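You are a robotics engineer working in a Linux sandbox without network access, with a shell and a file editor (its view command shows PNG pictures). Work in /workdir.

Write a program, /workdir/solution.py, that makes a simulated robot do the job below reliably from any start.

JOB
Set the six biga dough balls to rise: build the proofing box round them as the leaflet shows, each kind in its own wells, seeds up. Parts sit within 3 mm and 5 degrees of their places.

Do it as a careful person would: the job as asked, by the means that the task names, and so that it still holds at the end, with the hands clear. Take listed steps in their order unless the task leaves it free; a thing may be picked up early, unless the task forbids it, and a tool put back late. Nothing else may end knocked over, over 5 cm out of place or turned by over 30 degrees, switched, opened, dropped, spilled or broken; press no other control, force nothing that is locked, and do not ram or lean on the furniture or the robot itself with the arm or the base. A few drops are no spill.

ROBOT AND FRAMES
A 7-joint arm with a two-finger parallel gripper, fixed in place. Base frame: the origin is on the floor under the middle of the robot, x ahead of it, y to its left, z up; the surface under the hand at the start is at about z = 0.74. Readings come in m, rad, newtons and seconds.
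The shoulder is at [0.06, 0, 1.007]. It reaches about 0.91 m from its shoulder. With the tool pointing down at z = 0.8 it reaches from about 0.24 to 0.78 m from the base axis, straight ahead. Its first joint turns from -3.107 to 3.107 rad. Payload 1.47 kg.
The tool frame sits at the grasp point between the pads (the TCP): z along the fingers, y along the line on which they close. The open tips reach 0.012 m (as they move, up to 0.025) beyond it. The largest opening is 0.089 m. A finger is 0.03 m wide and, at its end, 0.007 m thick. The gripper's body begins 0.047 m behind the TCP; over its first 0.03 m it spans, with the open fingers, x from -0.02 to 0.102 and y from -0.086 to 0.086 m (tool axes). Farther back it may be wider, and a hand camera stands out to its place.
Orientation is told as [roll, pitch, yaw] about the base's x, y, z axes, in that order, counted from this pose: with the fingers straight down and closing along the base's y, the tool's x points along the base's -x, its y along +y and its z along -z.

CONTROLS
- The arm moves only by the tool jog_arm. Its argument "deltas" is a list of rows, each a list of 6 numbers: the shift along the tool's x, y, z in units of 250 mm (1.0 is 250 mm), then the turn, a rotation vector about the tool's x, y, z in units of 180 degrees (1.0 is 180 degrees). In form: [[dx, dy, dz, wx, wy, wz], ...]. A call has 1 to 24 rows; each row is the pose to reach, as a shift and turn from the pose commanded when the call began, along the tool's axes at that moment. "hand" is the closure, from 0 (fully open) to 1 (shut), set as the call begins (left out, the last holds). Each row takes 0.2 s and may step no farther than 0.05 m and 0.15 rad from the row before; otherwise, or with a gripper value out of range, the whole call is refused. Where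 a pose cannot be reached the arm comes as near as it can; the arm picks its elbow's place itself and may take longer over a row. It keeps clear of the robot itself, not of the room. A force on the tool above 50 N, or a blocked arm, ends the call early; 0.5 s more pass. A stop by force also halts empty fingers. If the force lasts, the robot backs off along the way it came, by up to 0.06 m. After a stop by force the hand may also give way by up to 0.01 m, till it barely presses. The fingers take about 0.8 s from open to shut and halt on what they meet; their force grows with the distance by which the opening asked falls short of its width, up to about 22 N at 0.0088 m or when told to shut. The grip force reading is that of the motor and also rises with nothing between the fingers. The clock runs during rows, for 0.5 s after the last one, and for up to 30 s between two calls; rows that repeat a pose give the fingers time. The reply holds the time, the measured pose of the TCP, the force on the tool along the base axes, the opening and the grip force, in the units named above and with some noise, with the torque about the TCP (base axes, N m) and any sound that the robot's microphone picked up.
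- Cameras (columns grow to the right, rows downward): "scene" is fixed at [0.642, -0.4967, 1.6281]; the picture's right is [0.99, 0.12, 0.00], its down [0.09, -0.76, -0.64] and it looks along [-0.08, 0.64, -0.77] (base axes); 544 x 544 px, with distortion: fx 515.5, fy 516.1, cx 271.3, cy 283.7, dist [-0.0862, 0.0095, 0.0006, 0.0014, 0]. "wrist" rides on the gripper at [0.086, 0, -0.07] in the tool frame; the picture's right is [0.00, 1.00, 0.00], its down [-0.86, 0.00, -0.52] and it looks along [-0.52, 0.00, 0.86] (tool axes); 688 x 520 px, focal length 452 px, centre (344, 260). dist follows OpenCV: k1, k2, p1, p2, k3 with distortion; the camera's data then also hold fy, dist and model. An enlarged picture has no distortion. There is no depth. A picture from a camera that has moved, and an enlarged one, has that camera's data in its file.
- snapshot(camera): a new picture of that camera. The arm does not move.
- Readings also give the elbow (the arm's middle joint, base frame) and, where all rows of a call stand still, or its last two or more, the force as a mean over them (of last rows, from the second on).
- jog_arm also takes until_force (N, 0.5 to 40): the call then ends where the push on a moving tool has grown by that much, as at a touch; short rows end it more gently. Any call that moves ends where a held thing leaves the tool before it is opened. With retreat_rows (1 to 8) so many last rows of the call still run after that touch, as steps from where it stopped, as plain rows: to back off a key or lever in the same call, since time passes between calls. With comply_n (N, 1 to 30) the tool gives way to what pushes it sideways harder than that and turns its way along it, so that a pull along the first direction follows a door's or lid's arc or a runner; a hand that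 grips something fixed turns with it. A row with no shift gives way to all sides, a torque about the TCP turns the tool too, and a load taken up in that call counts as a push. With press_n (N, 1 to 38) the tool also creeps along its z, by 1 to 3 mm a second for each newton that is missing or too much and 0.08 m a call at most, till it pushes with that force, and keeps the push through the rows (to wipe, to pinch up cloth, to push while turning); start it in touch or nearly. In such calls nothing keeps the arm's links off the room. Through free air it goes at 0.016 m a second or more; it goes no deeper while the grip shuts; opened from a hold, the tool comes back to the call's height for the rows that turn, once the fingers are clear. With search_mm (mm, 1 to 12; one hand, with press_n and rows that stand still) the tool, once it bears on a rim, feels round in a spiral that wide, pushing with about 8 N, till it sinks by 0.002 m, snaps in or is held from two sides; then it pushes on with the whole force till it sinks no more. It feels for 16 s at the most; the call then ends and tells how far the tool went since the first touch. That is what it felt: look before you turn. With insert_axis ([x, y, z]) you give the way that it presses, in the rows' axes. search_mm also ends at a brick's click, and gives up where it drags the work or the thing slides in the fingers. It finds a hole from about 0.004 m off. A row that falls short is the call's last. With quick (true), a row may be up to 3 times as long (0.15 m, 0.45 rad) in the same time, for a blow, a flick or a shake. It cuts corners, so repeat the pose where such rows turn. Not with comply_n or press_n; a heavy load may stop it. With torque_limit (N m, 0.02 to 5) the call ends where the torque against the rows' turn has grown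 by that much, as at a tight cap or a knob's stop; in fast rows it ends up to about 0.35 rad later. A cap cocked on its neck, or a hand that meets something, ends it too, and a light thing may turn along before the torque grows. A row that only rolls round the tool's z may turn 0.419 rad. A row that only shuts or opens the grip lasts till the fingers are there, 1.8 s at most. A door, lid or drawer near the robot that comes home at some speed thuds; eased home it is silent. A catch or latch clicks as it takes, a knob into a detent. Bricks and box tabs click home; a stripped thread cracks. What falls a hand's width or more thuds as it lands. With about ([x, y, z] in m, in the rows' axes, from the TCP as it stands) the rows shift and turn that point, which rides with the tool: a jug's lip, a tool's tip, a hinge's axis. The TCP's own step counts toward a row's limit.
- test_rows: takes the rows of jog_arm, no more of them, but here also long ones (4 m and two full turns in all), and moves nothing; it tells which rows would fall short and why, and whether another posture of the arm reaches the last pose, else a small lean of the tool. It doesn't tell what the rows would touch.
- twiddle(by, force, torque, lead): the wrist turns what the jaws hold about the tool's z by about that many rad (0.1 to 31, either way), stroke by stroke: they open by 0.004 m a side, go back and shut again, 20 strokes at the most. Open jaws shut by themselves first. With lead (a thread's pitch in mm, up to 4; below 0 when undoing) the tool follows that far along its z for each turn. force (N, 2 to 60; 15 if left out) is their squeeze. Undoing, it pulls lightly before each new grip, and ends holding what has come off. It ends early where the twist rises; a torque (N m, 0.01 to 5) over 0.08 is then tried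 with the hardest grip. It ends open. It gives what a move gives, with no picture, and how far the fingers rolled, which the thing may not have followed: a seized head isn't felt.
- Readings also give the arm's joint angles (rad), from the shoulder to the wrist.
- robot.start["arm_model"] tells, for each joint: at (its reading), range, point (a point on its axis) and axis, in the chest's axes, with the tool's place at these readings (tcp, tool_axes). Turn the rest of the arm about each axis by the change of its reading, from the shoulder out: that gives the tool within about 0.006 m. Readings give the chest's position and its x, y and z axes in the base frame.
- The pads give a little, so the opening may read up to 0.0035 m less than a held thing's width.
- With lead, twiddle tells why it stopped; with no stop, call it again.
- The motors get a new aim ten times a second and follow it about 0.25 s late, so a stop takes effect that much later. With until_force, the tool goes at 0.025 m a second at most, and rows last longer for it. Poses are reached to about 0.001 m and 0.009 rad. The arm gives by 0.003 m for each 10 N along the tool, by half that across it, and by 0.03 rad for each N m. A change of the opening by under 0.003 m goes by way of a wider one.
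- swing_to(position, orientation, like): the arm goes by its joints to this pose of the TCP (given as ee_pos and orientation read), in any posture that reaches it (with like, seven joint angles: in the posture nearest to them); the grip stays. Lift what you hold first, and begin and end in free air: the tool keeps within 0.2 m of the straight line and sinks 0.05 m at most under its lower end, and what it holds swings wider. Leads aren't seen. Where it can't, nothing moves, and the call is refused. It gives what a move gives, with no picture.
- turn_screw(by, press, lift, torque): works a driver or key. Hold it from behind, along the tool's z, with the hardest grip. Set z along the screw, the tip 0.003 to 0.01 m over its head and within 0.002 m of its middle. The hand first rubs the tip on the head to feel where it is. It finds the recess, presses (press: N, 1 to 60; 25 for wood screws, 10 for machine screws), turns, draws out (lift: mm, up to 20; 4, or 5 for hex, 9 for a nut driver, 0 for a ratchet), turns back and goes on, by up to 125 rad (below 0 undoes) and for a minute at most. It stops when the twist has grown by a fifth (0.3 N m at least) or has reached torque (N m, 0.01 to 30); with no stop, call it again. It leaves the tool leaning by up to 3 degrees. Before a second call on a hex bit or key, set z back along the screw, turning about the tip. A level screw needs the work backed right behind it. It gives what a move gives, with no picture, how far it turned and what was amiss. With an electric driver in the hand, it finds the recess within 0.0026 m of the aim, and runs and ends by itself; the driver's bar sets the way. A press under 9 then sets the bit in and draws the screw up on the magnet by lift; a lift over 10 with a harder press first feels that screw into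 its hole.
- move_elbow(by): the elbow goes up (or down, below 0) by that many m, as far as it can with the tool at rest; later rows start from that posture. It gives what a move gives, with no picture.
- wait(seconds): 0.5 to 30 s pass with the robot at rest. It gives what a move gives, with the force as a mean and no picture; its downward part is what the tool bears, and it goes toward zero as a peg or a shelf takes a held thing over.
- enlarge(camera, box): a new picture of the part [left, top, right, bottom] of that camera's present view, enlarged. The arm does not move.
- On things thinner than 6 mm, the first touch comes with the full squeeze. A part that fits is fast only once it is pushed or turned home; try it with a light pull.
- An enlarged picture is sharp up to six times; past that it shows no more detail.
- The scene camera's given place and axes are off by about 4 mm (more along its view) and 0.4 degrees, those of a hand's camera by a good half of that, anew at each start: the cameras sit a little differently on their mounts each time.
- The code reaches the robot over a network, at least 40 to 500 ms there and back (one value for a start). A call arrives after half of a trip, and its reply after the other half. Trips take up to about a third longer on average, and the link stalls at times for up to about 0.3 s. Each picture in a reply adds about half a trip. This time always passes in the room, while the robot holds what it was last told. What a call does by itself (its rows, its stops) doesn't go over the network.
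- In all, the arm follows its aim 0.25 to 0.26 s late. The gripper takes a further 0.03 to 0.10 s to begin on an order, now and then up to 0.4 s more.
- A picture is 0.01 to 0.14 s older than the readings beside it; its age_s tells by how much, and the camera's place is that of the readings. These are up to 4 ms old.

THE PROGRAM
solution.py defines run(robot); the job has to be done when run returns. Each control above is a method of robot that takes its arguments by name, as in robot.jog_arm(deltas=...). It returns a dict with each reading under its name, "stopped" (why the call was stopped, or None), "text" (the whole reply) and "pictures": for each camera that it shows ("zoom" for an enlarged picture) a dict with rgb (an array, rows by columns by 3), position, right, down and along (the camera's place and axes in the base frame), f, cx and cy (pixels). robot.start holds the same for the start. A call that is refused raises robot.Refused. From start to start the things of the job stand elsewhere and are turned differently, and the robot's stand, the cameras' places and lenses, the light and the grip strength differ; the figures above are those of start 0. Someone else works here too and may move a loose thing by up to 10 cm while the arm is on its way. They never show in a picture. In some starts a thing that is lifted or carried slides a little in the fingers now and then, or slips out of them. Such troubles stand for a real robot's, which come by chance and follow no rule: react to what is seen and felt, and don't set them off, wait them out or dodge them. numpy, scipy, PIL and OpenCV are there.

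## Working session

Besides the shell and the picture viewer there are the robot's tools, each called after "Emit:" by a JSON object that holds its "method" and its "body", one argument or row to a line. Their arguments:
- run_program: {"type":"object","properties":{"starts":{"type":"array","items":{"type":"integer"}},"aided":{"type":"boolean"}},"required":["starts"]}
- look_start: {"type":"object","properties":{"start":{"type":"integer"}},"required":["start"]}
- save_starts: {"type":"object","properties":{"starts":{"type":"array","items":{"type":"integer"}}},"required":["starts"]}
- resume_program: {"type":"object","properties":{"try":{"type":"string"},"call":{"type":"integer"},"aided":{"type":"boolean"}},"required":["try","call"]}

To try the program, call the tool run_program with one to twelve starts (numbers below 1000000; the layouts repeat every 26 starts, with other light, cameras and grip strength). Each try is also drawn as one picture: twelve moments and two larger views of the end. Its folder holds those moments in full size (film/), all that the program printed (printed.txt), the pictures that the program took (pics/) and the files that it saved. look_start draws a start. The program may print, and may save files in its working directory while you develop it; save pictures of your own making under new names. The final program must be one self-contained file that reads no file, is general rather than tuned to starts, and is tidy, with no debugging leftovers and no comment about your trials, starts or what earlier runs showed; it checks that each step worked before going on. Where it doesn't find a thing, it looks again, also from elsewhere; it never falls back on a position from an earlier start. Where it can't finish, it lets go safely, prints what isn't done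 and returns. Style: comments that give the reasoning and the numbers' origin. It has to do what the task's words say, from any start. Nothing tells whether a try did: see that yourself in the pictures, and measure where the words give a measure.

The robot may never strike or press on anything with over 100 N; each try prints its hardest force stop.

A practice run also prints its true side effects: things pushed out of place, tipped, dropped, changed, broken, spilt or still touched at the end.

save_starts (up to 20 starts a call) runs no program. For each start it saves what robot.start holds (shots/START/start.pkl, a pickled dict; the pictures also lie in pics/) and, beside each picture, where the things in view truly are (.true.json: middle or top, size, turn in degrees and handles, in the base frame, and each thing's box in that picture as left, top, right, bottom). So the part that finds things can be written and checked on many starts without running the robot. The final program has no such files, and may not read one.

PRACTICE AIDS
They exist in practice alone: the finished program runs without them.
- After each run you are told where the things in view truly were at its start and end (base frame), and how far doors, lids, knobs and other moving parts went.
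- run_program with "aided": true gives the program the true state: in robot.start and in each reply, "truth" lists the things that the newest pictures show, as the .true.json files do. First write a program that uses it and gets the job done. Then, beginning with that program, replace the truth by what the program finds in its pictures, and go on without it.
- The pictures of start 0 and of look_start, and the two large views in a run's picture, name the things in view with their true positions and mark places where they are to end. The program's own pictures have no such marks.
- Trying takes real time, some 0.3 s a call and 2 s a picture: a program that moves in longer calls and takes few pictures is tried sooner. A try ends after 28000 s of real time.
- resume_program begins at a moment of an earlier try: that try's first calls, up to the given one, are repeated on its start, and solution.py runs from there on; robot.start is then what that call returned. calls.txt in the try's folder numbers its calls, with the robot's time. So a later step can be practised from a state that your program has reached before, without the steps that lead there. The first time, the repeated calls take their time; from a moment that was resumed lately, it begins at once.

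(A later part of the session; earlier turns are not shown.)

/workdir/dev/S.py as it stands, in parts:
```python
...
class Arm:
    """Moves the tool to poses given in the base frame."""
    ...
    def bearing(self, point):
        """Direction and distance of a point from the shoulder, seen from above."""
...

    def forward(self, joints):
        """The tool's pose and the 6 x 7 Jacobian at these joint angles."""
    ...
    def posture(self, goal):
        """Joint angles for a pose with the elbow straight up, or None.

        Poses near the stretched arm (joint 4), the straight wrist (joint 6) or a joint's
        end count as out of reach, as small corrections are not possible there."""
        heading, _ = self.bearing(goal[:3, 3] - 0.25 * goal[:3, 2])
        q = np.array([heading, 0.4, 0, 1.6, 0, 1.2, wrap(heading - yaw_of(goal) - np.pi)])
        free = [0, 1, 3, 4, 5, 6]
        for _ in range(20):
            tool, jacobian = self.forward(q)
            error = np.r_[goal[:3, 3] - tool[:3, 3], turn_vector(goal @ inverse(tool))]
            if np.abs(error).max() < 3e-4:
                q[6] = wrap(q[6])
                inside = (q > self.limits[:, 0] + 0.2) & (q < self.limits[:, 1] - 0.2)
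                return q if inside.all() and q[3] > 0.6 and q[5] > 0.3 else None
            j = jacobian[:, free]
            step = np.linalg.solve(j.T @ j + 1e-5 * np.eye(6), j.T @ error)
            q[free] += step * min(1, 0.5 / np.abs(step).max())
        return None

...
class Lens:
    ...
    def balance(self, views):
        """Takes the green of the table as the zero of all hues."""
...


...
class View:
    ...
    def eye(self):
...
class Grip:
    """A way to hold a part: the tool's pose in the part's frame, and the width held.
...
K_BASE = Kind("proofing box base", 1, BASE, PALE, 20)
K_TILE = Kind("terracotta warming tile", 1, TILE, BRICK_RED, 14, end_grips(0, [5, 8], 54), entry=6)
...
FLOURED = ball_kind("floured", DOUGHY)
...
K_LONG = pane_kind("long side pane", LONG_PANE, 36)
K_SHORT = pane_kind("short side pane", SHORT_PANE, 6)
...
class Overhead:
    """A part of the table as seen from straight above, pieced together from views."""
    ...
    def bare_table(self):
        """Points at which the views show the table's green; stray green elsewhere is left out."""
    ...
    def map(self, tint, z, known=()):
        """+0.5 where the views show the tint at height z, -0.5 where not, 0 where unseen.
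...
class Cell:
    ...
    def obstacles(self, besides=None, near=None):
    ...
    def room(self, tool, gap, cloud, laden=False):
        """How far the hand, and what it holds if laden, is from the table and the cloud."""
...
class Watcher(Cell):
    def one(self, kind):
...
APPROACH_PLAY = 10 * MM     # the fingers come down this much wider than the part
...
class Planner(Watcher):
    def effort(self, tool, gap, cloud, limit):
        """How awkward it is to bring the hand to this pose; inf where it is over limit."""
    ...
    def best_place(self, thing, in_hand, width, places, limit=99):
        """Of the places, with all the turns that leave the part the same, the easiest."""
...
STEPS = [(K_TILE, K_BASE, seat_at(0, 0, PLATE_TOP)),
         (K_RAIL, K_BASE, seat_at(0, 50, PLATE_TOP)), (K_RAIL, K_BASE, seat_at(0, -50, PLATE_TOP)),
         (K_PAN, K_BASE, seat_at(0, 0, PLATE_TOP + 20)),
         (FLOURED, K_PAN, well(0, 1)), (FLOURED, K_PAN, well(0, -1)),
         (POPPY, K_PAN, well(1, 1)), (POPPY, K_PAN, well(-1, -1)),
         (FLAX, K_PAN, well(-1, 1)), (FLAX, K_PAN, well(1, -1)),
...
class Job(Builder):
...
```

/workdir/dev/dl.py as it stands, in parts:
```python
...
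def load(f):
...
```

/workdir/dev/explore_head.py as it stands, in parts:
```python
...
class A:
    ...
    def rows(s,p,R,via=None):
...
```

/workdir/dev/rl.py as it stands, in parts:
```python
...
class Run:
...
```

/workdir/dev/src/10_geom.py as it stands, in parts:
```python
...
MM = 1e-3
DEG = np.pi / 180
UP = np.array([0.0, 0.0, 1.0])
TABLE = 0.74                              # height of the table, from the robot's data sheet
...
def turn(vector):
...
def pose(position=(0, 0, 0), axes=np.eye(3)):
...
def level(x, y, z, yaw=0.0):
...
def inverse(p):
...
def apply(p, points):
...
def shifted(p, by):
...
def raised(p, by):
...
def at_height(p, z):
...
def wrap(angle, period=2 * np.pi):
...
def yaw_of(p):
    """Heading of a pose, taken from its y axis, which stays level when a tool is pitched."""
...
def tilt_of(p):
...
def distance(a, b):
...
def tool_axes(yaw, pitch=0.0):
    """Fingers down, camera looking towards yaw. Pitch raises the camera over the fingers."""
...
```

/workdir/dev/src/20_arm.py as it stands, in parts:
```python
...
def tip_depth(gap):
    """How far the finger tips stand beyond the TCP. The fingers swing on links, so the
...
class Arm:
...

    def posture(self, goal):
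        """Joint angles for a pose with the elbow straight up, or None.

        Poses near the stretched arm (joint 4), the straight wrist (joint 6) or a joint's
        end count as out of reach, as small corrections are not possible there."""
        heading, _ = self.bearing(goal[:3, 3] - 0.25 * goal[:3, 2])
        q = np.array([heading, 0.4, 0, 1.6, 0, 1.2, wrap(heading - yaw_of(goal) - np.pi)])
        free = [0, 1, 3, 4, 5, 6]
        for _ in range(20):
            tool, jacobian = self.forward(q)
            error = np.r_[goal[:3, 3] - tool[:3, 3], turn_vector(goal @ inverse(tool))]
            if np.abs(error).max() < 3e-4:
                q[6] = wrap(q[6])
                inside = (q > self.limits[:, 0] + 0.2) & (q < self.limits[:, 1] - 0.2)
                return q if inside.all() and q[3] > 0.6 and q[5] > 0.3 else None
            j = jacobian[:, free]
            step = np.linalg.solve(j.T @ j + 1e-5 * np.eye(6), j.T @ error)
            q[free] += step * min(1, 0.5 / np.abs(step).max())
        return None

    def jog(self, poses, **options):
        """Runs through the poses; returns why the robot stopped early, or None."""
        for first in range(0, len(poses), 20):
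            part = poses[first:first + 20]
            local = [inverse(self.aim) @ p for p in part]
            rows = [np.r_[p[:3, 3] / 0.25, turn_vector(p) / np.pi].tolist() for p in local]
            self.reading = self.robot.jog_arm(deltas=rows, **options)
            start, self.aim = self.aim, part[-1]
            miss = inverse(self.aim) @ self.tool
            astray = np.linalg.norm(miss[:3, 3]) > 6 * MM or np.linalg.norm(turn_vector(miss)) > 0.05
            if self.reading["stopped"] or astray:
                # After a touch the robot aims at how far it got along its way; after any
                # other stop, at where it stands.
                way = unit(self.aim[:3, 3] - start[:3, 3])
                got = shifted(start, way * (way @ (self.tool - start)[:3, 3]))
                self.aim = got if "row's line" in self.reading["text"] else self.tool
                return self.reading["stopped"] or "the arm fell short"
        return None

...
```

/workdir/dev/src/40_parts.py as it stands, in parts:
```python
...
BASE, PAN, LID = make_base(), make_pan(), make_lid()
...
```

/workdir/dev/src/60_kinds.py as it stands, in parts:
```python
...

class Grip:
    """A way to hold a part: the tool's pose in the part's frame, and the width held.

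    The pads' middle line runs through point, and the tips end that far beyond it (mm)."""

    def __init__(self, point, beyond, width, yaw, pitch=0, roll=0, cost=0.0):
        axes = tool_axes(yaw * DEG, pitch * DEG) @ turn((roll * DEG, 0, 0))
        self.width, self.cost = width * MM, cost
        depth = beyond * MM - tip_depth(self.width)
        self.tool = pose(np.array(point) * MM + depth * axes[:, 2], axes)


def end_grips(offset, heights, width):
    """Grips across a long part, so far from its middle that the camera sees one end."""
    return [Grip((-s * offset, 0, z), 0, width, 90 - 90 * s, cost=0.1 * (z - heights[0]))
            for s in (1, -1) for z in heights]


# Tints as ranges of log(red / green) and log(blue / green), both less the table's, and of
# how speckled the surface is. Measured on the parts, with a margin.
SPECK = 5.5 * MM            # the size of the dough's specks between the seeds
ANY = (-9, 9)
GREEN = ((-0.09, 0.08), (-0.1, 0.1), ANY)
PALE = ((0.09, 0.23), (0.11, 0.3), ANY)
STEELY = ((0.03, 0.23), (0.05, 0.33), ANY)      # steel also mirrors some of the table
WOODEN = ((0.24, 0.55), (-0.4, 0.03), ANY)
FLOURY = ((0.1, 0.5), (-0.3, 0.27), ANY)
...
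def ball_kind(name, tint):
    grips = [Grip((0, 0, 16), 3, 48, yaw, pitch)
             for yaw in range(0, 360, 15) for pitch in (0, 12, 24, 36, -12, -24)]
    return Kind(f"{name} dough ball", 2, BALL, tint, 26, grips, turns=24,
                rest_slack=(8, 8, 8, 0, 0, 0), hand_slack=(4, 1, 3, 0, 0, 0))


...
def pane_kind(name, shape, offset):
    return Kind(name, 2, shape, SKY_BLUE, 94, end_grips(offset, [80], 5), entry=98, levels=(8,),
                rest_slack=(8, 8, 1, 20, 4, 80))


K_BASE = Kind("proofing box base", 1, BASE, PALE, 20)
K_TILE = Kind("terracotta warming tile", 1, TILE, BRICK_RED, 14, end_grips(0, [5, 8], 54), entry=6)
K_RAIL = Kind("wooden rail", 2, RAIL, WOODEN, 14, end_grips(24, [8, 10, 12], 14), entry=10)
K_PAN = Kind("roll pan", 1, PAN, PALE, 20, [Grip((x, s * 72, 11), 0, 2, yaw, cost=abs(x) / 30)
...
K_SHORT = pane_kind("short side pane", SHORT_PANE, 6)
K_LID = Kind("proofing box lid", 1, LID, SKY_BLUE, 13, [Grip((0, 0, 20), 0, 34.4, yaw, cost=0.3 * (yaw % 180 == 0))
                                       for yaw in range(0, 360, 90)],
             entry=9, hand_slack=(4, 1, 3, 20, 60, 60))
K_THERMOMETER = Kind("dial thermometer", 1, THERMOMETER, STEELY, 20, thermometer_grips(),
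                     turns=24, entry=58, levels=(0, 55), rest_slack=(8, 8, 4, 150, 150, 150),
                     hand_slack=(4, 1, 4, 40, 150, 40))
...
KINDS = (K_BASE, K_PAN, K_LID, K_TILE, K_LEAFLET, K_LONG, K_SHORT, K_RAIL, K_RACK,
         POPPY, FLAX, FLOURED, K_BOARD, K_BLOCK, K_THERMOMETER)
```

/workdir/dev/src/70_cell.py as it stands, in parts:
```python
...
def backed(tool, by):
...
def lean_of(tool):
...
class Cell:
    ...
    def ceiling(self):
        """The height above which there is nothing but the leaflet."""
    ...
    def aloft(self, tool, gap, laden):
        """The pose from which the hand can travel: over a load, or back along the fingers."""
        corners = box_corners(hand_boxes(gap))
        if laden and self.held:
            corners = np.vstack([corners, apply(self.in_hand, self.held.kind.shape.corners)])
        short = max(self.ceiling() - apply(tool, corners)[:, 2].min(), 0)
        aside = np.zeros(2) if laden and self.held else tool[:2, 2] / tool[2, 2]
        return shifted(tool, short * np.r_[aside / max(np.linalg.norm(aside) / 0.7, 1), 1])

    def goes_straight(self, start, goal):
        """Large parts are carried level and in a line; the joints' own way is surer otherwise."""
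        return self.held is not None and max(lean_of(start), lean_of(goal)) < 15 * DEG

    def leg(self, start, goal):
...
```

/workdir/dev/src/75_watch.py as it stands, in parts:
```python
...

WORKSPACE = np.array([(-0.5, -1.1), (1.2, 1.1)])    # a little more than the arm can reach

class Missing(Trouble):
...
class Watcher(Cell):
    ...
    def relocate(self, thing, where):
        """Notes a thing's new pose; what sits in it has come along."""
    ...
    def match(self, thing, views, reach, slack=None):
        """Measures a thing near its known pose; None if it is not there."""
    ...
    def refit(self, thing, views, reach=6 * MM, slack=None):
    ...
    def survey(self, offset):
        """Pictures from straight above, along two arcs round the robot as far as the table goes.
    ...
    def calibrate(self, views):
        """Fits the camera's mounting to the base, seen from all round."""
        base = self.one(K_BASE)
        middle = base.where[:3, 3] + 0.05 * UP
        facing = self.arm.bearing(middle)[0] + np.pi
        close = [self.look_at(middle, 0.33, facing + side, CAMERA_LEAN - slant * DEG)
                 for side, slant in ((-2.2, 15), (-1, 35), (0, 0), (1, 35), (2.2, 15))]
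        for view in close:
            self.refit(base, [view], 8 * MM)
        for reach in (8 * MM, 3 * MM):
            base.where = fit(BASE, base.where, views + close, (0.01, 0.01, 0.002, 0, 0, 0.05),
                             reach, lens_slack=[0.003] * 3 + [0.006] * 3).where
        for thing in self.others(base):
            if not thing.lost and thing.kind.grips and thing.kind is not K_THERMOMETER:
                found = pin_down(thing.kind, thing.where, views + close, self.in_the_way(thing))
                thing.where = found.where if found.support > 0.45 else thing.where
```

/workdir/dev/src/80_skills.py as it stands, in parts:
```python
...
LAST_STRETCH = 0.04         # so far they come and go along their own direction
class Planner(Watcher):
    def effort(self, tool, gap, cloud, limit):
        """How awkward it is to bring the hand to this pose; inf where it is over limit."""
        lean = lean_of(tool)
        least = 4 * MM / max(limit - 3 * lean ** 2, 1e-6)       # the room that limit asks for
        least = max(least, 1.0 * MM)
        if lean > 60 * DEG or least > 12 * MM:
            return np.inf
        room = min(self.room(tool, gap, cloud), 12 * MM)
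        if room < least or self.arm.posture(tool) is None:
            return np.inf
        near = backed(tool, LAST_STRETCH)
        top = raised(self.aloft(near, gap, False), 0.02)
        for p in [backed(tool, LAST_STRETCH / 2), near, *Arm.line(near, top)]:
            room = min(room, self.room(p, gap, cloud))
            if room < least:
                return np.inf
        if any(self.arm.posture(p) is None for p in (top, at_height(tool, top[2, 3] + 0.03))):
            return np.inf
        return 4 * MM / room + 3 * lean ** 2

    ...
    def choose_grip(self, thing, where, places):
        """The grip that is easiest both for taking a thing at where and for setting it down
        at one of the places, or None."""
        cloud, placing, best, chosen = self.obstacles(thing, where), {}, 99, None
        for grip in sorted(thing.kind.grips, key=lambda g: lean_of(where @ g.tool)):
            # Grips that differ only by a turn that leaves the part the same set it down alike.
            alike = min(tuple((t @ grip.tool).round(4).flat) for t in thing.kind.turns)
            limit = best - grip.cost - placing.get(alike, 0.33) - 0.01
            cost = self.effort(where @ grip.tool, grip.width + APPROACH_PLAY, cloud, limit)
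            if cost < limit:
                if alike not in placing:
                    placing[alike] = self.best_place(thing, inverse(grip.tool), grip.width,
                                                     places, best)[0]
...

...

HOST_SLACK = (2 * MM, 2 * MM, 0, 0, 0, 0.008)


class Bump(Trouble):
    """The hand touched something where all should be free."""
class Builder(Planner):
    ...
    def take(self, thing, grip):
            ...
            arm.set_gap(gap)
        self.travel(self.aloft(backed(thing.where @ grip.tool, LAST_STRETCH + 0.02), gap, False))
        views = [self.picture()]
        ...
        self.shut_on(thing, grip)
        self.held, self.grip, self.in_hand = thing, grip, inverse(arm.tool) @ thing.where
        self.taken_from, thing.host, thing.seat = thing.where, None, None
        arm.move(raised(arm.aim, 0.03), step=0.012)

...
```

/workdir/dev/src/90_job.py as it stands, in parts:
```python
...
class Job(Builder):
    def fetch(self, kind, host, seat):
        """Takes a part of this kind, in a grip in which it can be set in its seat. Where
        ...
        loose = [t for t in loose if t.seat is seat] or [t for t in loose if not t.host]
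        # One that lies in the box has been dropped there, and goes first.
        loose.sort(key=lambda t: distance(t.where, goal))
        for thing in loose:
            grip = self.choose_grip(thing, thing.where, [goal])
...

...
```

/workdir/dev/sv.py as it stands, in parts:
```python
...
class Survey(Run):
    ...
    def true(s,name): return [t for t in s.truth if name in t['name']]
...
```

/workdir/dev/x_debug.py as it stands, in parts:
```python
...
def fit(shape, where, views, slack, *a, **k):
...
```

```bash
cd /workdir && grep -v -E "^#|cand|  fit|search" runs/019_start34/log.txt | cut -c1-120; grep -E "fit BASE" runs/019_start34/log.txt | tail -3 | cut -c1-200; cat > dev/t27.py <<'E'
from rl import *
import sys
class Fake:
    def __init__(s): s.start=pickle.load(open('/workdir/shots/0/start.pkl','rb'))
def state(run,n=None):
    r=Run(run); st=[e[1] for e in r.log if e[0]=='state' and (n is None or e[1]['n']==n)][0]
    c=Job(Fake()); a=c.arm; a.rest,a.rest_tool,a.pivots,a.axes,a.limits=st['model']
    c.lens.fix,c.lens.cast,c.table=st['fix'],st['cast'],st['table'].astype(float); a.aim=st['aim']
    for t,(k,w,h,si,lost) in zip(c.things,st['things']): t.where,t.host,t.seat,t.lost=w,c.things[h] if h>=0 else None,STEPS[si[0]][2] if si else None,lost
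    return r,c
if __name__=='__main__':
    r,c=state('019_start51')
    for t in c.things:
        if t.kind in(K_LONG,K_SHORT):
            for g in t.kind.grips:
                tool=t.where@g.tool; cl=c.obstacles(t,t.where)
                print(t.kind.name,t.where[:3,3],np.hypot(*tool[:2,3]).round(3),c.room(tool,.015,cl)/MM,c.arm.posture(tool),c.effort(tool,.015,cl,99),c.best_place(t,inverse(g.tool),g.width,[c.one(K_BASE).where@STEPS[10][2]])[0])
E
python3 dev/t27.py
```

```text
FOUND proofing box base [459.6,266.67,737.8] -45.02 0.1954
FOUND roll pan [722.83,180.66,739.72] -43.57 0.06316
FOUND proofing box lid [161.65,456.4,740.63] -47.23 0.07764
FOUND terracotta warming tile [338.36,184.03,739.52] -50.28 0.01989
FOUND leaflet [669.61,475.18,740.19] -45.17 0.132
FOUND long side pane [373.49,617.95,751.88] -44 0.3204
FOUND long side pane [400.24,644.59,749.38] -43.45 1.699
FOUND short side pane [318.82,561.66,746.81] -43.82 0.3279
FOUND short side pane [344.28,586.78,748.3] -43.97 2.735
FOUND wooden rail [545.07,370.06,743.33] -41.79 0.1094
FOUND pane stand [359.97,602.17,743.25] -44.1 0.02074
FOUND poppy seed dough ball [678.,-173.5,738.5] -0 0
FOUND poppy seed dough ball [584.5,-121.5,741.5] -0 0
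FOUND flax seed dough ball [766.,-123.,739.] -0 0
FOUND flax seed dough ball [475.,-17.5,745.] -0 0
FOUND floured dough ball [451.5,82.5,737.] -0 0
FOUND floured dough ball [529.,57.5,751.] -0 0
FOUND floured board [605.68,-10.07,736.73] -42.37 0.2138
FOUND thermometer block [822.29,11.22,738.4] 44.89 0.0348
FOUND dial thermometer [892.84,39.,740.81] -3.837 72.55
FOUND wooden rail [578.11,440.02,737.79] -58.75 0.01216
  fit BASE [12.,14.,16.] d [0.65,0.53,0.19] [-0.08,0.27,10.85] sup 0.17 0.11 at [812.22,428.81,740.19] 36.62
  fit BASE [12.,14.,16.] d [-0.5,-0.22,0.25] [0.03,0.05,-3.91] sup 0.16 0.12 at [811.95,428.33,740.44] 36.40
  fit BASE [34.] d [-0.34,-0.25,0.52] [-0.56,-0.59,-0.93] sup 0.47 0.16 at [459.19,266.73,738.32] -45.07
long side pane [0.21 0.76 0.75] 0.806 15.61607014463464 None inf 0.33337110830995054
long side pane [0.21 0.76 0.75] 0.773 15.592441100097963 None inf 0.33337110830995054
long side pane [0.18 0.73 0.75] 0.771 15.44700771768983 None inf 0.33337110830995054
long side pane [0.18 0.73 0.75] 0.737 15.359323635854148 None inf 0.33337110830995054
short side pane [0.13 0.67 0.75] 0.687 15.859537999193616 [ 1.47  0.88  0.    1.06  0.02  1.22 -0.93] 0.33524701089041337 0.33337110830995054
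short side pane [0.13 0.67 0.75] 0.68 15.840118809017277 [1.46 0.85 0.   1.12 0.02 1.19 2.19] 0.33524701089041337 0.33337110830995054
short side pane [0.15 0.7  0.75] 0.721 15.397934466380512 None inf 0.33337110830995054
short side pane [0.15 0.7  0.75] 0.715 15.383297839817754 [1.42 1.07 0.   0.73 0.02 1.36 2.16] inf 0.33337110830995054
```

```bash
cd /workdir && cat > dev/t28.py <<'E'
from t27 import *
r,c=state('019_start51'); a=c.arm
print(a.pivots, a.limits.T)
def q4(tool):
    # wrist centre distance -> elbow angle
    w=apply(tool,apply(inverse(a.rest_tool),a.pivots[5])); d=np.linalg.norm(w-SH)
    x=(d*d-L1*L1-L2*L2)/(2*L1*L2); return np.arccos(x) if x<1 else -(d-L1-L2)
SH=np.array([a.pivots[0,0],a.pivots[0,1],a.pivots[1,2]]); L1=.4208; L2=.3143
print(SH,apply(inverse(a.rest_tool),a.pivots[5]))
for n in range(26):
    ts={}
    for f in glob.glob('shots/%d/pics/*.true.json'%n):
        d=json.load(open(f)); d=d if isinstance(d,list) else d.get('things',d)
        for t in d:
            if 'pane' in t['name'] and 'stand' not in t['name']: ts[tuple(t['centre'])]=t
    st=pickle.load(open('shots/%d/start.pkl'%n,'rb')); SH=np.array(st['chest position'])+np.array([.06,0,0])
    if not ts: print(n,'none'); continue
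    t=max(ts.values(),key=lambda t:np.hypot(*t['centre'][:2])); w=level(*t['centre'][:2],.748,t['yaw']*DEG)
    b,rr=a.bearing(t['centre']); out=[]
    for pitch in (0,15,30):
        for off in (0,36,70):
            out.append(max(q4(raised(w@Grip((s*off,0,80),0,5,y,p).tool,.03)) for s in(1,-1) for y in (0,180) for p in(pitch,-pitch)))
    print(n,t['name'][:5],'SH',SH,'r %.3f ang %3.0f'%(rr,wrap(b-t['yaw']*DEG-np.pi/2,np.pi)/DEG),np.array(out))
E
python3 dev/t28.py
```

```text
[[ 0.06 -0.    1.01]
 [ 0.06 -0.    1.01]
 [ 0.07 -0.18  1.24]
 [ 0.11 -0.16  1.25]
 [ 0.4   0.03  1.32]
 [ 0.4   0.03  1.32]
 [ 0.46  0.08  1.22]] [[-3.05 -2.02 -3.05 -0.05 -3.05 -1.66 -3.05]
 [ 3.05  2.06  3.05  3.16  3.05  3.11  3.05]]
[ 0.06 -0.    1.01] [ 0.06 -0.05 -0.25]
0 long  SH [0.06 0.   1.01] r 0.707 ang  27 [0.59 0.75 0.87 0.87 0.96 1.04 1.06 1.12 1.17]
1 long  SH [ 0.06 -0.    1.01] r 0.633 ang  29 [1.07 1.18 1.26 1.26 1.34 1.4  1.42 1.47 1.51]
2 long  SH [0.06 0.   1.01] r 0.711 ang  34 [0.44 0.67 0.82 0.83 0.96 1.06 1.07 1.16 1.24]
3 long  SH [0.06 0.   1.01] r 0.682 ang   5 [0.97 1.   1.02 1.02 1.02 1.02 1.03 1.04 1.03]
4 long  SH [0.06 0.   1.01] r 0.760 ang  37 [-0.03 -0.01  0.36  0.37  0.62  0.77  0.8   0.93  1.03]
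5 long  SH [ 0.06 -0.    1.01] r 0.673 ang  12 [0.97 1.03 1.07 1.07 1.1  1.12 1.14 1.15 1.15]
6 long  SH [ 0.06 -0.    1.01] r 0.695 ang  -1 [0.93 0.94 0.94 0.93 0.94 0.96 0.9  0.93 0.95]
7 long  SH [0.06 0.   1.01] r 0.626 ang   8 [1.24 1.28 1.3  1.3  1.31 1.32 1.33 1.33 1.32]
8 long  SH [ 0.06 -0.    1.01] r 0.729 ang  16 [0.51 0.63 0.72 0.71 0.78 0.83 0.85 0.88 0.9 ]
9 long  SH [ 0.06 -0.    1.01] r 0.748 ang  32 [-0.02  0.25  0.53  0.53  0.7   0.83  0.85  0.95  1.03]
10 long  SH [0.06 0.   1.01] r 0.668 ang  29 [0.87 0.99 1.09 1.09 1.18 1.25 1.26 1.33 1.37]
11 long  SH [0.06 0.   1.01] r 0.752 ang  11 [0.3  0.44 0.52 0.51 0.57 0.6  0.62 0.64 0.64]
12 long  SH [0.06 0.   1.01] r 0.716 ang  30 [0.45 0.66 0.8  0.8  0.92 1.01 1.03 1.11 1.17]
13 long  SH [0.06 0.   1.01] r 0.725 ang  16 [0.56 0.67 0.75 0.75 0.81 0.85 0.87 0.9  0.92]
14 long  SH [0.06 0.   1.01] r 0.654 ang  -3 [1.16 1.17 1.16 1.15 1.17 1.19 1.12 1.16 1.18]
15 long  SH [0.06 0.   1.01] r 0.631 ang  12 [1.2  1.25 1.28 1.28 1.31 1.33 1.34 1.35 1.34]
16 long  SH [0.06 0.   1.01] r 0.684 ang  19 [0.86 0.95 1.02 1.01 1.07 1.12 1.13 1.16 1.19]
17 long  SH [0.06 0.   1.01] r 0.728 ang  12 [0.57 0.66 0.73 0.72 0.77 0.8  0.82 0.84 0.84]
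18 long  SH [ 0.06 -0.    1.01] r 0.770 ang   6 [-0.01  0.09  0.23  0.21  0.27  0.28  0.32  0.31  0.26]
19 long  SH [ 0.06 -0.    1.01] r 0.727 ang  -3 [0.73 0.73 0.71 0.72 0.75 0.76 0.68 0.73 0.77]
20 long  SH [ 0.06 -0.    1.01] r 0.754 ang  15 [0.06 0.37 0.49 0.49 0.58 0.64 0.66 0.7  0.72]
21 long  SH [0.06 0.   1.01] r 0.750 ang  25 [-0.01  0.32  0.52  0.52  0.66  0.76  0.78  0.86  0.92]
22 long  SH [0.06 0.   1.01] r 0.617 ang  19 [1.22 1.29 1.34 1.34 1.39 1.42 1.43 1.46 1.47]
23 long  SH [0.06 0.   1.01] r 0.782 ang  18 [-0.03 -0.02 -0.01 -0.01  0.21  0.37  0.4   0.49  0.55]
24 long  SH [0.06 0.   1.01] r 0.696 ang  30 [0.65 0.81 0.93 0.93 1.03 1.12 1.13 1.21 1.26]
25 long  SH [ 0.06 -0.    1.01] r 0.774 ang  32 [-0.04 -0.02 -0.   -0.    0.45  0.62  0.65  0.77  0.87]
```

```bash
cd /workdir && cat > dev/t28.py <<'E'
from t27 import *
import inspect,textwrap
r,c=state('019_start51'); a=c.arm
src=textwrap.dedent(inspect.getsource(Arm.posture)).replace('q[3] > 0.6','q[3] > -.1').replace('range(20)','range(40)').replace('+ 0.2','+ 0.0'); exec(src)
for q4 in np.arange(-.1,1.01,.15):
    q=np.array([0,1.2,0,q4,0,0,0.]); lo=[]
    for q2 in np.arange(.6,1.8,.002):
        q[1]=q2; q[5]=np.pi-q2-q4; T=a.forward(q)[0]; lo.append((abs(T[2,3]-.883),T[0,3]-.06,q2,q[5]))
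    print('%.2f'%q4,np.array(min(lo)[1:]).round(3).tolist(),end='; ')
print()
def q4(tool):
    q=posture(a,tool); return -1 if q is None else q[3]
for n in range(26):
    ts={}
    for f in glob.glob('shots/%d/pics/*.true.json'%n):
        d=json.load(open(f)); d=d if isinstance(d,list) else d.get('things',d)
        for t in d:
            if 'pane' in t['name'] and 'stand' not in t['name']: ts[tuple(t['centre'])]=t
    t=max(ts.values(),key=lambda t:np.hypot(*t['centre'][:2])); w=level(*t['centre'][:2],.748,t['yaw']*DEG)
    b,rr=a.bearing(t['centre']); out=[]
    if rr<.69: continue
    for pitch in (0,15,30,45):
        for off in (0,36,70):
            out.append(max(q4(raised(w@Grip((s*off,0,80),0,5,y,p).tool,.03)) for s in(1,-1) for y in (0,180) for p in(pitch,-pitch)))
    print(n,t['name'][:5],'r %.3f ang %3.0f'%(rr,wrap(b-t['yaw']*DEG-np.pi/2,np.pi)/DEG),np.array(out))
E
python3 dev/t28.py
```

```text
-0.10 [0.693, 1.468, 1.774]; 0.05 [0.703, 1.39, 1.702]; 0.20 [0.71, 1.31, 1.632]; 0.35 [0.713, 1.23, 1.562]; 0.50 [0.712, 1.148, 1.494]; 0.65 [0.708, 1.066, 1.426]; 0.80 [0.7, 0.982, 1.36]; 0.95 [0.688, 0.898, 1.294]; 
0 long  r 0.707 ang  27 [0.67 0.91 1.05 1.08 1.18 1.26 1.26 1.32 1.37 1.35 1.39 1.41]
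2 long  r 0.711 ang  34 [0.56 0.92 1.09 1.11 1.25 1.35 1.34 1.43 1.5  1.45 1.52 1.57]
4 long  r 0.760 ang  37 [-1.   -1.   -1.   -1.    0.84  1.03  1.02  1.17  1.27  1.21  1.31  1.39]
6 long  r 0.695 ang  -1 [0.88 0.87 0.85 0.86 0.89 0.89 0.78 0.86 0.91 0.6  0.77 0.86]
8 long  r 0.729 ang  16 [-1.   -1.    0.42  0.56  0.7   0.76  0.81  0.84  0.85  0.88  0.87  0.84]
9 long  r 0.748 ang  32 [-1.   -1.    0.46  0.59  0.88  1.03  1.03  1.14  1.23  1.19  1.27  1.32]
11 long  r 0.752 ang  11 [-1 -1 -1 -1 -1 -1 -1 -1 -1 -1 -1 -1]
12 long  r 0.716 ang  30 [-1.    0.82  1.    1.03  1.16  1.25  1.25  1.33  1.39  1.36  1.41  1.45]
13 long  r 0.725 ang  16 [-1.   -1.    0.62  0.67  0.77  0.82  0.86  0.88  0.88  0.92  0.9   0.87]
17 long  r 0.728 ang  12 [-1.   -1.   -1.   -1.    0.55  0.59  0.68  0.67  0.63  0.72  0.74  0.73]
18 long  r 0.770 ang   6 [-1 -1 -1 -1 -1 -1 -1 -1 -1 -1 -1 -1]
19 long  r 0.727 ang  -3 [-1 -1 -1 -1 -1 -1 -1 -1 -1 -1 -1 -1]
20 long  r 0.754 ang  15 [-1 -1 -1 -1 -1 -1 -1 -1 -1 -1 -1 -1]
21 long  r 0.750 ang  25 [-1.   -1.   -1.   -1.    0.62  0.81  0.83  0.94  1.    0.99  1.05  1.08]
23 long  r 0.782 ang  18 [-1 -1 -1 -1 -1 -1 -1 -1 -1 -1 -1 -1]
24 long  r 0.696 ang  30 [0.86 1.05 1.18 1.2  1.31 1.38 1.38 1.45 1.5  1.47 1.52 1.55]
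25 long  r 0.774 ang  32 [-1.   -1.   -1.   -1.   -1.    0.66  0.69  0.89  1.01  0.96  1.07  1.14]
```

```bash
cd /workdir && python3 - <<'E'
p='/workdir/dev/src/60_kinds.py'; s=open(p).read()
a=s.index('class Grip:'); b=s.index('# Tints as')
s=s[:a]+'''class Grip:
    """A way to hold a part: the tool's pose in the part's frame, and the width held.

    The pads' middle line runs through point, and the tips end that far beyond it (mm).
    A hand that leans outward reaches farther, so a light part may be taken with the pads
    askew by some degrees; it turns flat to them as it comes free."""

    def __init__(self, point, beyond, width, yaw, pitch=0, roll=0, askew=0, cost=0.0):
        axes = tool_axes(yaw * DEG, pitch * DEG) @ turn((roll * DEG, 0, 0))
        self.width, self.cost = width * MM, cost + bool(askew) + abs(askew) / 10
        depth = beyond * MM - tip_depth(self.width)
        self.tool = pose(np.array(point) * MM + depth * axes[:, 2], axes)
        pivot = pose((0, 0, -depth))
        self.taking = self.tool @ pivot @ pose(axes=turn((askew * DEG, 0, 0))) @ inverse(pivot)


def end_grips(offset, z, beyonds, width, askews=(0,)):
    """Grips across a long part, so far from its middle that the camera sees one end."""
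    return [Grip((-s * offset, 0, z), beyond, width, 90 - 90 * s, pitch, askew=askew,
                 cost=0.1 * (beyonds[0] - beyond) + abs(pitch) / 6)
            for s in (1, -1) for beyond in beyonds for pitch in (0, 18, -18) for askew in askews]


ASKEW = (0, 5, -5, 9, -9, 13, -13, 17, -17, 21, -21)

'''+s[b:]
s=s.replace('end_grips(offset, [80], 5)','end_grips(offset, 92, [8], 5, ASKEW)').replace('end_grips(0, [5, 8], 54)','end_grips(0, 11, [6, 3], 54)').replace('end_grips(24, [8, 10, 12], 14)','end_grips(24, 14, [6, 4, 2], 14, ASKEW)')
s=s.replace('''[Grip((0, 0, 20), 0, 34.4, yaw, cost=0.3 * (yaw % 180 == 0))
                                       for yaw in range(0, 360, 90)]''','''
             [Grip((0, 0, 28), 8, 34.4, yaw, pitch, cost=0.3 * (yaw % 180 == 0) + abs(pitch) / 10)
              for yaw in range(0, 360, 90) for pitch in (0, 18, -18)]''').replace('13, \n','13,\n')
s=s.replace('for pitch in (0, 12, 24, 36, -12, -24)]','for pitch in (0, 12, 24, 36, 45, -12, -24)]')
open(p,'w').write(s)

p='/workdir/dev/src/20_arm.py'; s=open(p).read()
s=s.replace('''    def posture(self, goal):
        """Joint angles for a pose with the elbow straight up, or None.

        Poses near the stretched arm (joint 4), the straight wrist (joint 6) or a joint's
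        end count as out of reach, as small corrections are not possible there."""
''','''    def posture(self, goal, spare=0.1):
        """Joint angles for a pose with the elbow straight up, or None.

        The joints must have spare (rad) to their ends, to the stretched arm (joint 4 at 0.4)
        and to the straight wrist (joint 6 at 0), so that small corrections remain possible."""
''').replace('''                inside = (q > self.limits[:, 0] + 0.2) & (q < self.limits[:, 1] - 0.2)
                return q if inside.all() and q[3] > 0.6 and q[5] > 0.3 else None''','''                low = np.maximum(self.limits[:, 0], (-9, -9, -9, 0.4, -9, 0, -9))
                margins = np.r_[q - low, self.limits[:, 1] - q] / np.tile([1, 1, 1, 2, 1, 1.5, 1], 2)
                return q if margins.min() > spare else None''')
s=s.replace('''    def jog(self''','''    def within_reach(self, goal):
        """The pose, leaning outward by as much as the arm needs to get there."""
        heading, _ = self.bearing(goal[:3, 3])
        for lean in np.arange(0, 25, 3) * DEG:
            leaning = pose(goal[:3, 3], turn(turn(UP * heading) @ (0, -lean, 0)) @ goal[:3, :3])
            if self.posture(leaning, 0.2) is not None:
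                return leaning
        return goal

    def jog(self''')
open(p,'w').write(s)

p='/workdir/dev/src/70_cell.py'; s=open(p).read()
s=s.replace('''        return shifted(tool, short * np.r_[aside / max(np.linalg.norm(aside) / 0.7, 1), 1])
''','''        way = np.r_[aside / max(np.linalg.norm(aside) / 0.7, 1), 1]
        return self.arm.within_reach(shifted(tool, short * way)) if short else tool
''')
s=s.replace('''        return self.held is not None and max(lean_of(start), lean_of(goal)) < 15 * DEG
''','''        return self.held is not None and max(lean_of(start), lean_of(goal)) < 10 * DEG
''')
open(p,'w').write(s)

p='/workdir/dev/src/80_skills.py'; s=open(p).read()
s=s.replace('''        if room < least or self.arm.posture(tool) is None:
            return np.inf
        near = backed(tool, LAST_STRETCH)
        top = raised(self.aloft(near, gap, False), 0.02)
''','''        if room < least or any(self.arm.posture(p, 0.17) is None for p in (tool, raised(tool, 0.03))):
            return np.inf
        near = backed(tool, LAST_STRETCH)
        top = self.aloft(backed(near, 0.02), gap, False)
''').replace('''        if any(self.arm.posture(p) is None for p in (top, at_height(tool, top[2, 3] + 0.03))):
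            return np.inf
''','''        lifted = self.arm.within_reach(at_height(tool, self.ceiling() + 0.1))
        if any(self.arm.posture(p, 0.15) is None for p in (near, top, lifted)):
            return np.inf
''')
s=s.replace('key=lambda g: lean_of(where @ g.tool)):','key=lambda g: g.cost + lean_of(where @ g.taking)):').replace('self.effort(where @ grip.tool,','self.effort(where @ grip.taking,').replace('thing.where @ grip.tool','thing.where @ grip.taking')
s=s.replace('''        self.held, self.grip, self.in_hand = thing, grip, inverse(arm.tool) @ thing.where
''','''        self.held, self.grip = thing, grip
        self.in_hand = inverse(arm.tool) @ thing.where @ grip.taking @ inverse(grip.tool)
''')
open(p,'w').write(s)

p='/workdir/dev/src/90_job.py'; s=open(p).read()
s=s.replace('''        # One that lies in the box has been dropped there, and goes first.
        loose.sort(key=lambda t: distance(t.where, goal))
''','''        # One that has fallen into the box goes first, else the farthest: it may swing outward.
        loose.sort(key=lambda t: (distance(t.where, host.where) > 0.13,
                                  -self.arm.bearing(t.where[:3, 3])[1]))
''')
open(p,'w').write(s)

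p='/workdir/dev/src/75_watch.py'; s=open(p).read()
s=s.replace('''        for view in close:
            self.refit(base, [view], 8 * MM)
        for reach in (8 * MM, 3 * MM):
            base.where = fit(BASE, base.where, views + close, (0.01, 0.01, 0.002, 0, 0, 0.05),
                             reach, lens_slack=[0.003] * 3 + [0.006] * 3).where
''','''        base.where = level(*base.where[:2, 3], TABLE, yaw_of(base.where))
        for reach in (8 * MM, 3 * MM):
            base.where = fit(BASE, base.where, views + close, (0.01, 0.01, 0.002, 0, 0, 0.05),
                             reach, lens_slack=[0.003] * 3 + [0.006] * 3).where
        if any(self.match(base, [view], 3 * MM, HOST_SLACK) is None for view in close):
            self.lens.fix = np.eye(4)
            raise Missing(base)
''').replace('''WORKSPACE = np''','''HOST_SLACK = (2 * MM, 2 * MM, 0, 0, 0, 0.008)       # for what has been measured well before
WORKSPACE = np''')
open(p,'w').write(s)
p='/workdir/dev/src/80_skills.py'; s=open(p).read()
s=s.replace('HOST_SLACK = (2 * MM, 2 * MM, 0, 0, 0, 0.008)\n\n\n',''); open(p,'w').write(s)
E
python3 dev/build.py dev/x_debug.py dev/x_run.py
cat > dev/t29.py <<'E'
from t27 import *
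from sv import *
import time
def scene(n):
    s=Survey(n); c=Job(Fake()); res=pickle.load(open('/tmp/det%d.pkl'%n,'rb'))
    vs=s.survey(); s.lens.balance(vs); c.table=Overhead(vs,WORKSPACE).bare_table()
    for k in KINDS:
        ts=[t for t in c.things if t.kind is k]; T=s.true(k.name); ws=[w for nm,w in res if nm==k.name]
        if len(T)==k.count and k is not K_THERMOMETER: ws=[level(*t['centre'][:2],t['centre'][2]-t['size'][2]/2,t['yaw']*DEG) for t in T]
        for t,w in zip(ts,ws): c.relocate(t,w); t.lost=False
    return c
def gs(t,g):
    tool=t.where@g.taking; return '%.0f/%.0f'%(lean_of(tool)/DEG,lean_of(g.tool)/DEG)+('c%.1f'%g.cost if g.cost>.35 else '')
if __name__=='__main__':
  for n in map(int,sys.argv[1:]):
    c=scene(n); out=[]; t0=time.time()
    for k,hk,seat in STEPS:
        host=c.one(hk); goal=host.where@seat; got=[]
        c.take=lambda t,g:got.append((t,g)); 
        def lay(places):
            t,g=got[-1]; p=c.best_place(t,inverse(g.tool),g.width,places)[1]; out.append('STAGE(%s>%.0f t%.0f)'%(gs(t,g),lean_of(p@g.tool)/DEG,tilt_of(p)/DEG)); c.relocate(t,p)
        c.lay_down=lay
        for _ in range(2):
            try: c.fetch(k,host,seat); t,g=got[-1]; out.append(k.name[:2]+gs(t,g)); t.where=goal; t.host=host; t.seat=seat; break
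            except Missing: got[-1][0].lost=False
            except Bump:
                out.append('FAIL:'+k.name[:6]); ts=[t for t in c.things if t.kind is k and not t.host]
                if ts: ts[0].where=goal; ts[0].host=host; ts[0].lost=False
                break
    print(n,'%.0fs'%(time.time()-t0),' '.join(o for o in out if not o.endswith('0/0') or len(o)>5),flush=True)
E
dev/par.sh dev/t29.py
```

```text
Still running in the background as job /tmp/bash_jobs.1000/d6bfa9a73f9f (pid 4537).
```

```bash
sleep 200; cat /tmp/a.txt /tmp/b.txt
```

```text
26 27s te18/18c3.3 wo0/0c0.4 wo0/0c0.4 po24/24 fl12/12 di36/36
27 91s FAIL:terrac wo0/0c0.4 wo0/0c0.4 STAGE(23/90c1.0>0 t90) di45/45
28 27s te18/18c3.3 wo0/0c0.4 wo0/0c0.4 po12/12 di36/36
29 115s FAIL:terrac wo0/0c0.4 wo0/0c0.4 fl12/12 fl24/24 STAGE(0/72>0 t72) di27/45
30 104s wo5/0c1.9 wo0/0c0.4 fl24/24 lo13/0c2.3 lo5/0c1.5 STAGE(22/90c1.0>0 t90) di45/45
31 102s wo0/0c0.4 wo0/0c0.4 STAGE(59/122c1.0>32 t90) di45/45
32 96s te18/18c3.3 wo9/0c2.3 wo0/0c0.4 fl12/12 FAIL:dial t
33 107s FAIL:terrac wo0/0c0.4 wo0/0c0.4 fl12/12 fl24/24 STAGE(23/90>0 t90) di30/60
39 28s wo0/0c0.4 wo0/0c0.4 lo5/0c1.5 di55/36
40 95s FAIL:terrac wo0/0c0.4 wo0/0c0.4 fl12/12 STAGE(59/122c1.0>32 t90) di30/60
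41 24s FAIL:terrac wo0/0c0.4 wo0/0c0.4 fl12/12 di37/36
42 48s FAIL:terrac wo0/0c0.4 wo0/0c0.4 FAIL:floure fl12/12 di37/36
43 117s te18/18c3.3 wo0/0c0.4 wo0/0c0.4 fl24/24 lo5/0c1.5 STAGE(18/90>0 t90) di45/45
44 103s wo5/0c1.9 wo0/0c0.4 po12/12 fl12/12 lo17/0c2.7 lo9/0c1.9 STAGE(35/90c1.0>0 t90) di30/60
45 31s wo0/0c0.4 wo17/0c3.1 fl24/24 lo5/0c1.5 di37/36
46 29s wo9/0c2.3 wo0/0c0.4 po24/24 lo9/0c1.9 lo5/0c1.5 di46/27
47 28s te18/18c3.3 wo9/0c2.3 wo0/0c0.4 lo9/0c1.9 di37/36
48 25s FAIL:terrac wo0/0c0.4 wo0/0c0.4 di31/45
49 27s wo0/0c0.4 wo0/0c0.4 fl12/12 lo17/0c2.7 lo9/0c1.9 sh5/0c1.5 di36/36
50 26s wo0/0c0.4 wo0/0c0.4 fl12/12 di37/36
51 26s wo0/0c0.4 wo0/0c0.4 lo13/0c2.3 lo5/0c1.5 sh5/0c1.5 di27/45
```

```bash
cd /workdir && pkill -f t29.py; tail -n 5 /tmp/a.txt; cat > dev/t30.py <<'E'
from t29 import *
def why(c,t,where,top=6,width=APPROACH_PLAY):
    cl=c.obstacles(t,where); rows=[]
    for g in t.kind.grips:
        tool=where@g.taking
        if lean_of(tool)>1.1: continue
        q=c.arm.posture(tool,-9); 
        if q is None: continue
        rm=c.room(tool,g.width+width,cl)
        rows.append((-min(rm,.003),lean_of(tool),'lean %.0f w%.0f room %.1f'%(lean_of(tool)/DEG,g.width/MM,rm/MM),q,c.arm.posture(raised(tool,.03),-9),c.arm.posture(c.arm.within_reach(at_height(tool,c.ceiling()+.1)),-9),c.effort(tool,g.width+width,cl,99)))
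    for r in sorted(rows,key=lambda r:r[:2])[:top]: print('  ',*r[2:])
if __name__=='__main__':
    c=scene(27); t=c.one(K_TILE); print(t.where[:3,3]); why(c,t,t.where,3)
    c=scene(42); 
    for t in c.things:
        if t.kind is FLOURED: print(t.where[:3,3]); why(c,t,t.where,3)
    c=scene(32); t=c.one(K_THERMOMETER); print(t.where[:3]); why(c,t,t.where)
E
python3 dev/t30.py
```

```text
30 104s wo5/0c1.9 wo0/0c0.4 fl24/24 lo13/0c2.3 lo5/0c1.5 STAGE(22/90c1.0>0 t90) di45/45
31 102s wo0/0c0.4 wo0/0c0.4 STAGE(59/122c1.0>32 t90) di45/45
32 96s te18/18c3.3 wo9/0c2.3 wo0/0c0.4 fl12/12 FAIL:dial t
33 107s FAIL:terrac wo0/0c0.4 wo0/0c0.4 fl12/12 fl24/24 STAGE(23/90>0 t90) di30/60
34 115s wo0/0c0.4 wo0/0c0.4 fl12/12 fl12/12 lo5/0c1.5 FAIL:dial t
[0.32 0.03 0.74]
   lean 0 w54 room 6.6 [ 0.1  -0.2   0.    2.97 -0.    0.37 -1.44] [ 0.1  -0.35  0.    2.96 -0.    0.53 -1.44] [ 0.1  -0.74  0.    2.65 -0.    1.24 -1.44] inf
   lean 0 w54 room 9.6 [ 0.1  -0.22  0.    2.97 -0.    0.39 -1.44] [ 0.1  -0.36  0.    2.96 -0.    0.54 -1.44] [ 0.1  -0.74  0.    2.65 -0.    1.24 -1.44] inf
   lean 0 w54 room 6.6 [ 0.1  -0.2   0.    2.97 -0.    0.37  1.7 ] [ 0.1  -0.35  0.    2.96 -0.    0.53  1.7 ] [ 0.1  -0.74  0.    2.65 -0.    1.24  1.7 ] inf
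[0.55 0.07 0.75]
   lean 0 w48 room 12.6 [ 0.13  0.37  0.    2.13 -0.    0.65 -0.85] [ 0.13  0.3   0.    2.12 -0.    0.72 -0.85] [ 0.13  0.09  0.    1.91 -0.    1.14 -0.85] 0.333333333333334
   lean 0 w48 room 12.6 [ 0.13  0.37  0.    2.13 -0.    0.65 -1.11] [ 0.13  0.3   0.    2.12 -0.    0.72 -1.11] [ 0.13  0.09  0.    1.91 -0.    1.14 -1.11] 0.333333333333334
   lean 0 w48 room 14.5 [ 0.13  0.37  0.    2.13 -0.    0.65 -1.37] [ 0.13  0.3   0.    2.12 -0.    0.72 -1.37] [ 0.13  0.09  0.    1.91 -0.    1.14 -1.37] 0.333333333333334
[ 0.88 -0.04  0.74]
   lean 24 w48 room 0.3 [-0.04  1.38  0.    0.53 -0.04  0.81  0.1 ] [-0.04  1.31  0.    0.57 -0.04  0.84  0.1 ] [-0.04  0.93  0.    0.86 -0.05  0.77  0.1 ] inf
   lean 24 w48 room 0.3 [-0.04  1.38  0.    0.53 -0.04  0.81 -3.04] [-0.04  1.31  0.    0.57 -0.04  0.84 -3.04] None inf
   lean 36 w48 room 0.0 [ 0.02  1.27  0.    0.78 -0.63  0.67  1.09] [ 0.03  1.21  0.    0.82 -0.61  0.69  1.07] [ 0.03  0.92  0.    0.91 -0.57  0.77  1.  ] inf
[[-0.1   0.95 -0.31  0.94]
 [-0.28 -0.32 -0.9   0.09]
 [-0.96  0.    0.3   0.74]]
   lean 61 w13 room 2.5 [ 0.12  1.32  0.    0.82 -1.53  0.54  1.51] [ 0.12  1.24  0.    0.88 -1.5   0.54  1.48] [ 0.13  0.94  0.    0.99 -1.22  0.58  1.15] inf
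   lean 43 w42 room -5.9 [ 0.05  1.37  0.    0.71 -0.46  0.36 -1.07] [ 0.05  1.29  0.    0.78 -0.45  0.37 -1.08] [ 0.06  1.    0.    0.86 -0.34  0.52 -1.2 ] inf
   lean 43 w42 room -6.1 [ 0.04  1.35  0.    0.78  0.22  0.27 -1.72] [ 0.03  1.27  0.    0.84  0.21  0.29 -1.71] [ 0.02  1.02  0.    0.8   0.12  0.57 -1.63] inf
   lean 47 w42 room -8.8 [-0.02  1.44  0.    0.58  0.79  0.51 -2.27] [-0.02  1.34  0.    0.67  0.79  0.52 -2.27] [-0.02  1.01  0.    0.87  0.76  0.54 -2.23] inf
   lean 57 w42 room -11.1 [ 0.02  1.36  0.    0.76  1.36  0.34 -3.  ] [ 0.01  1.27  0.    0.84  1.34  0.35 -2.97] [-0.    0.96  0.    0.98  0.97  0.43 -2.58] inf
   lean 57 w42 room -11.2 [-0.02  1.36  0.    0.77 -1.39  0.11 -0.27] [-0.02  1.28  0.    0.85 -1.36  0.11 -0.31] [ 0.02  0.93  0.    1.09 -0.76  0.19 -0.89] inf
```

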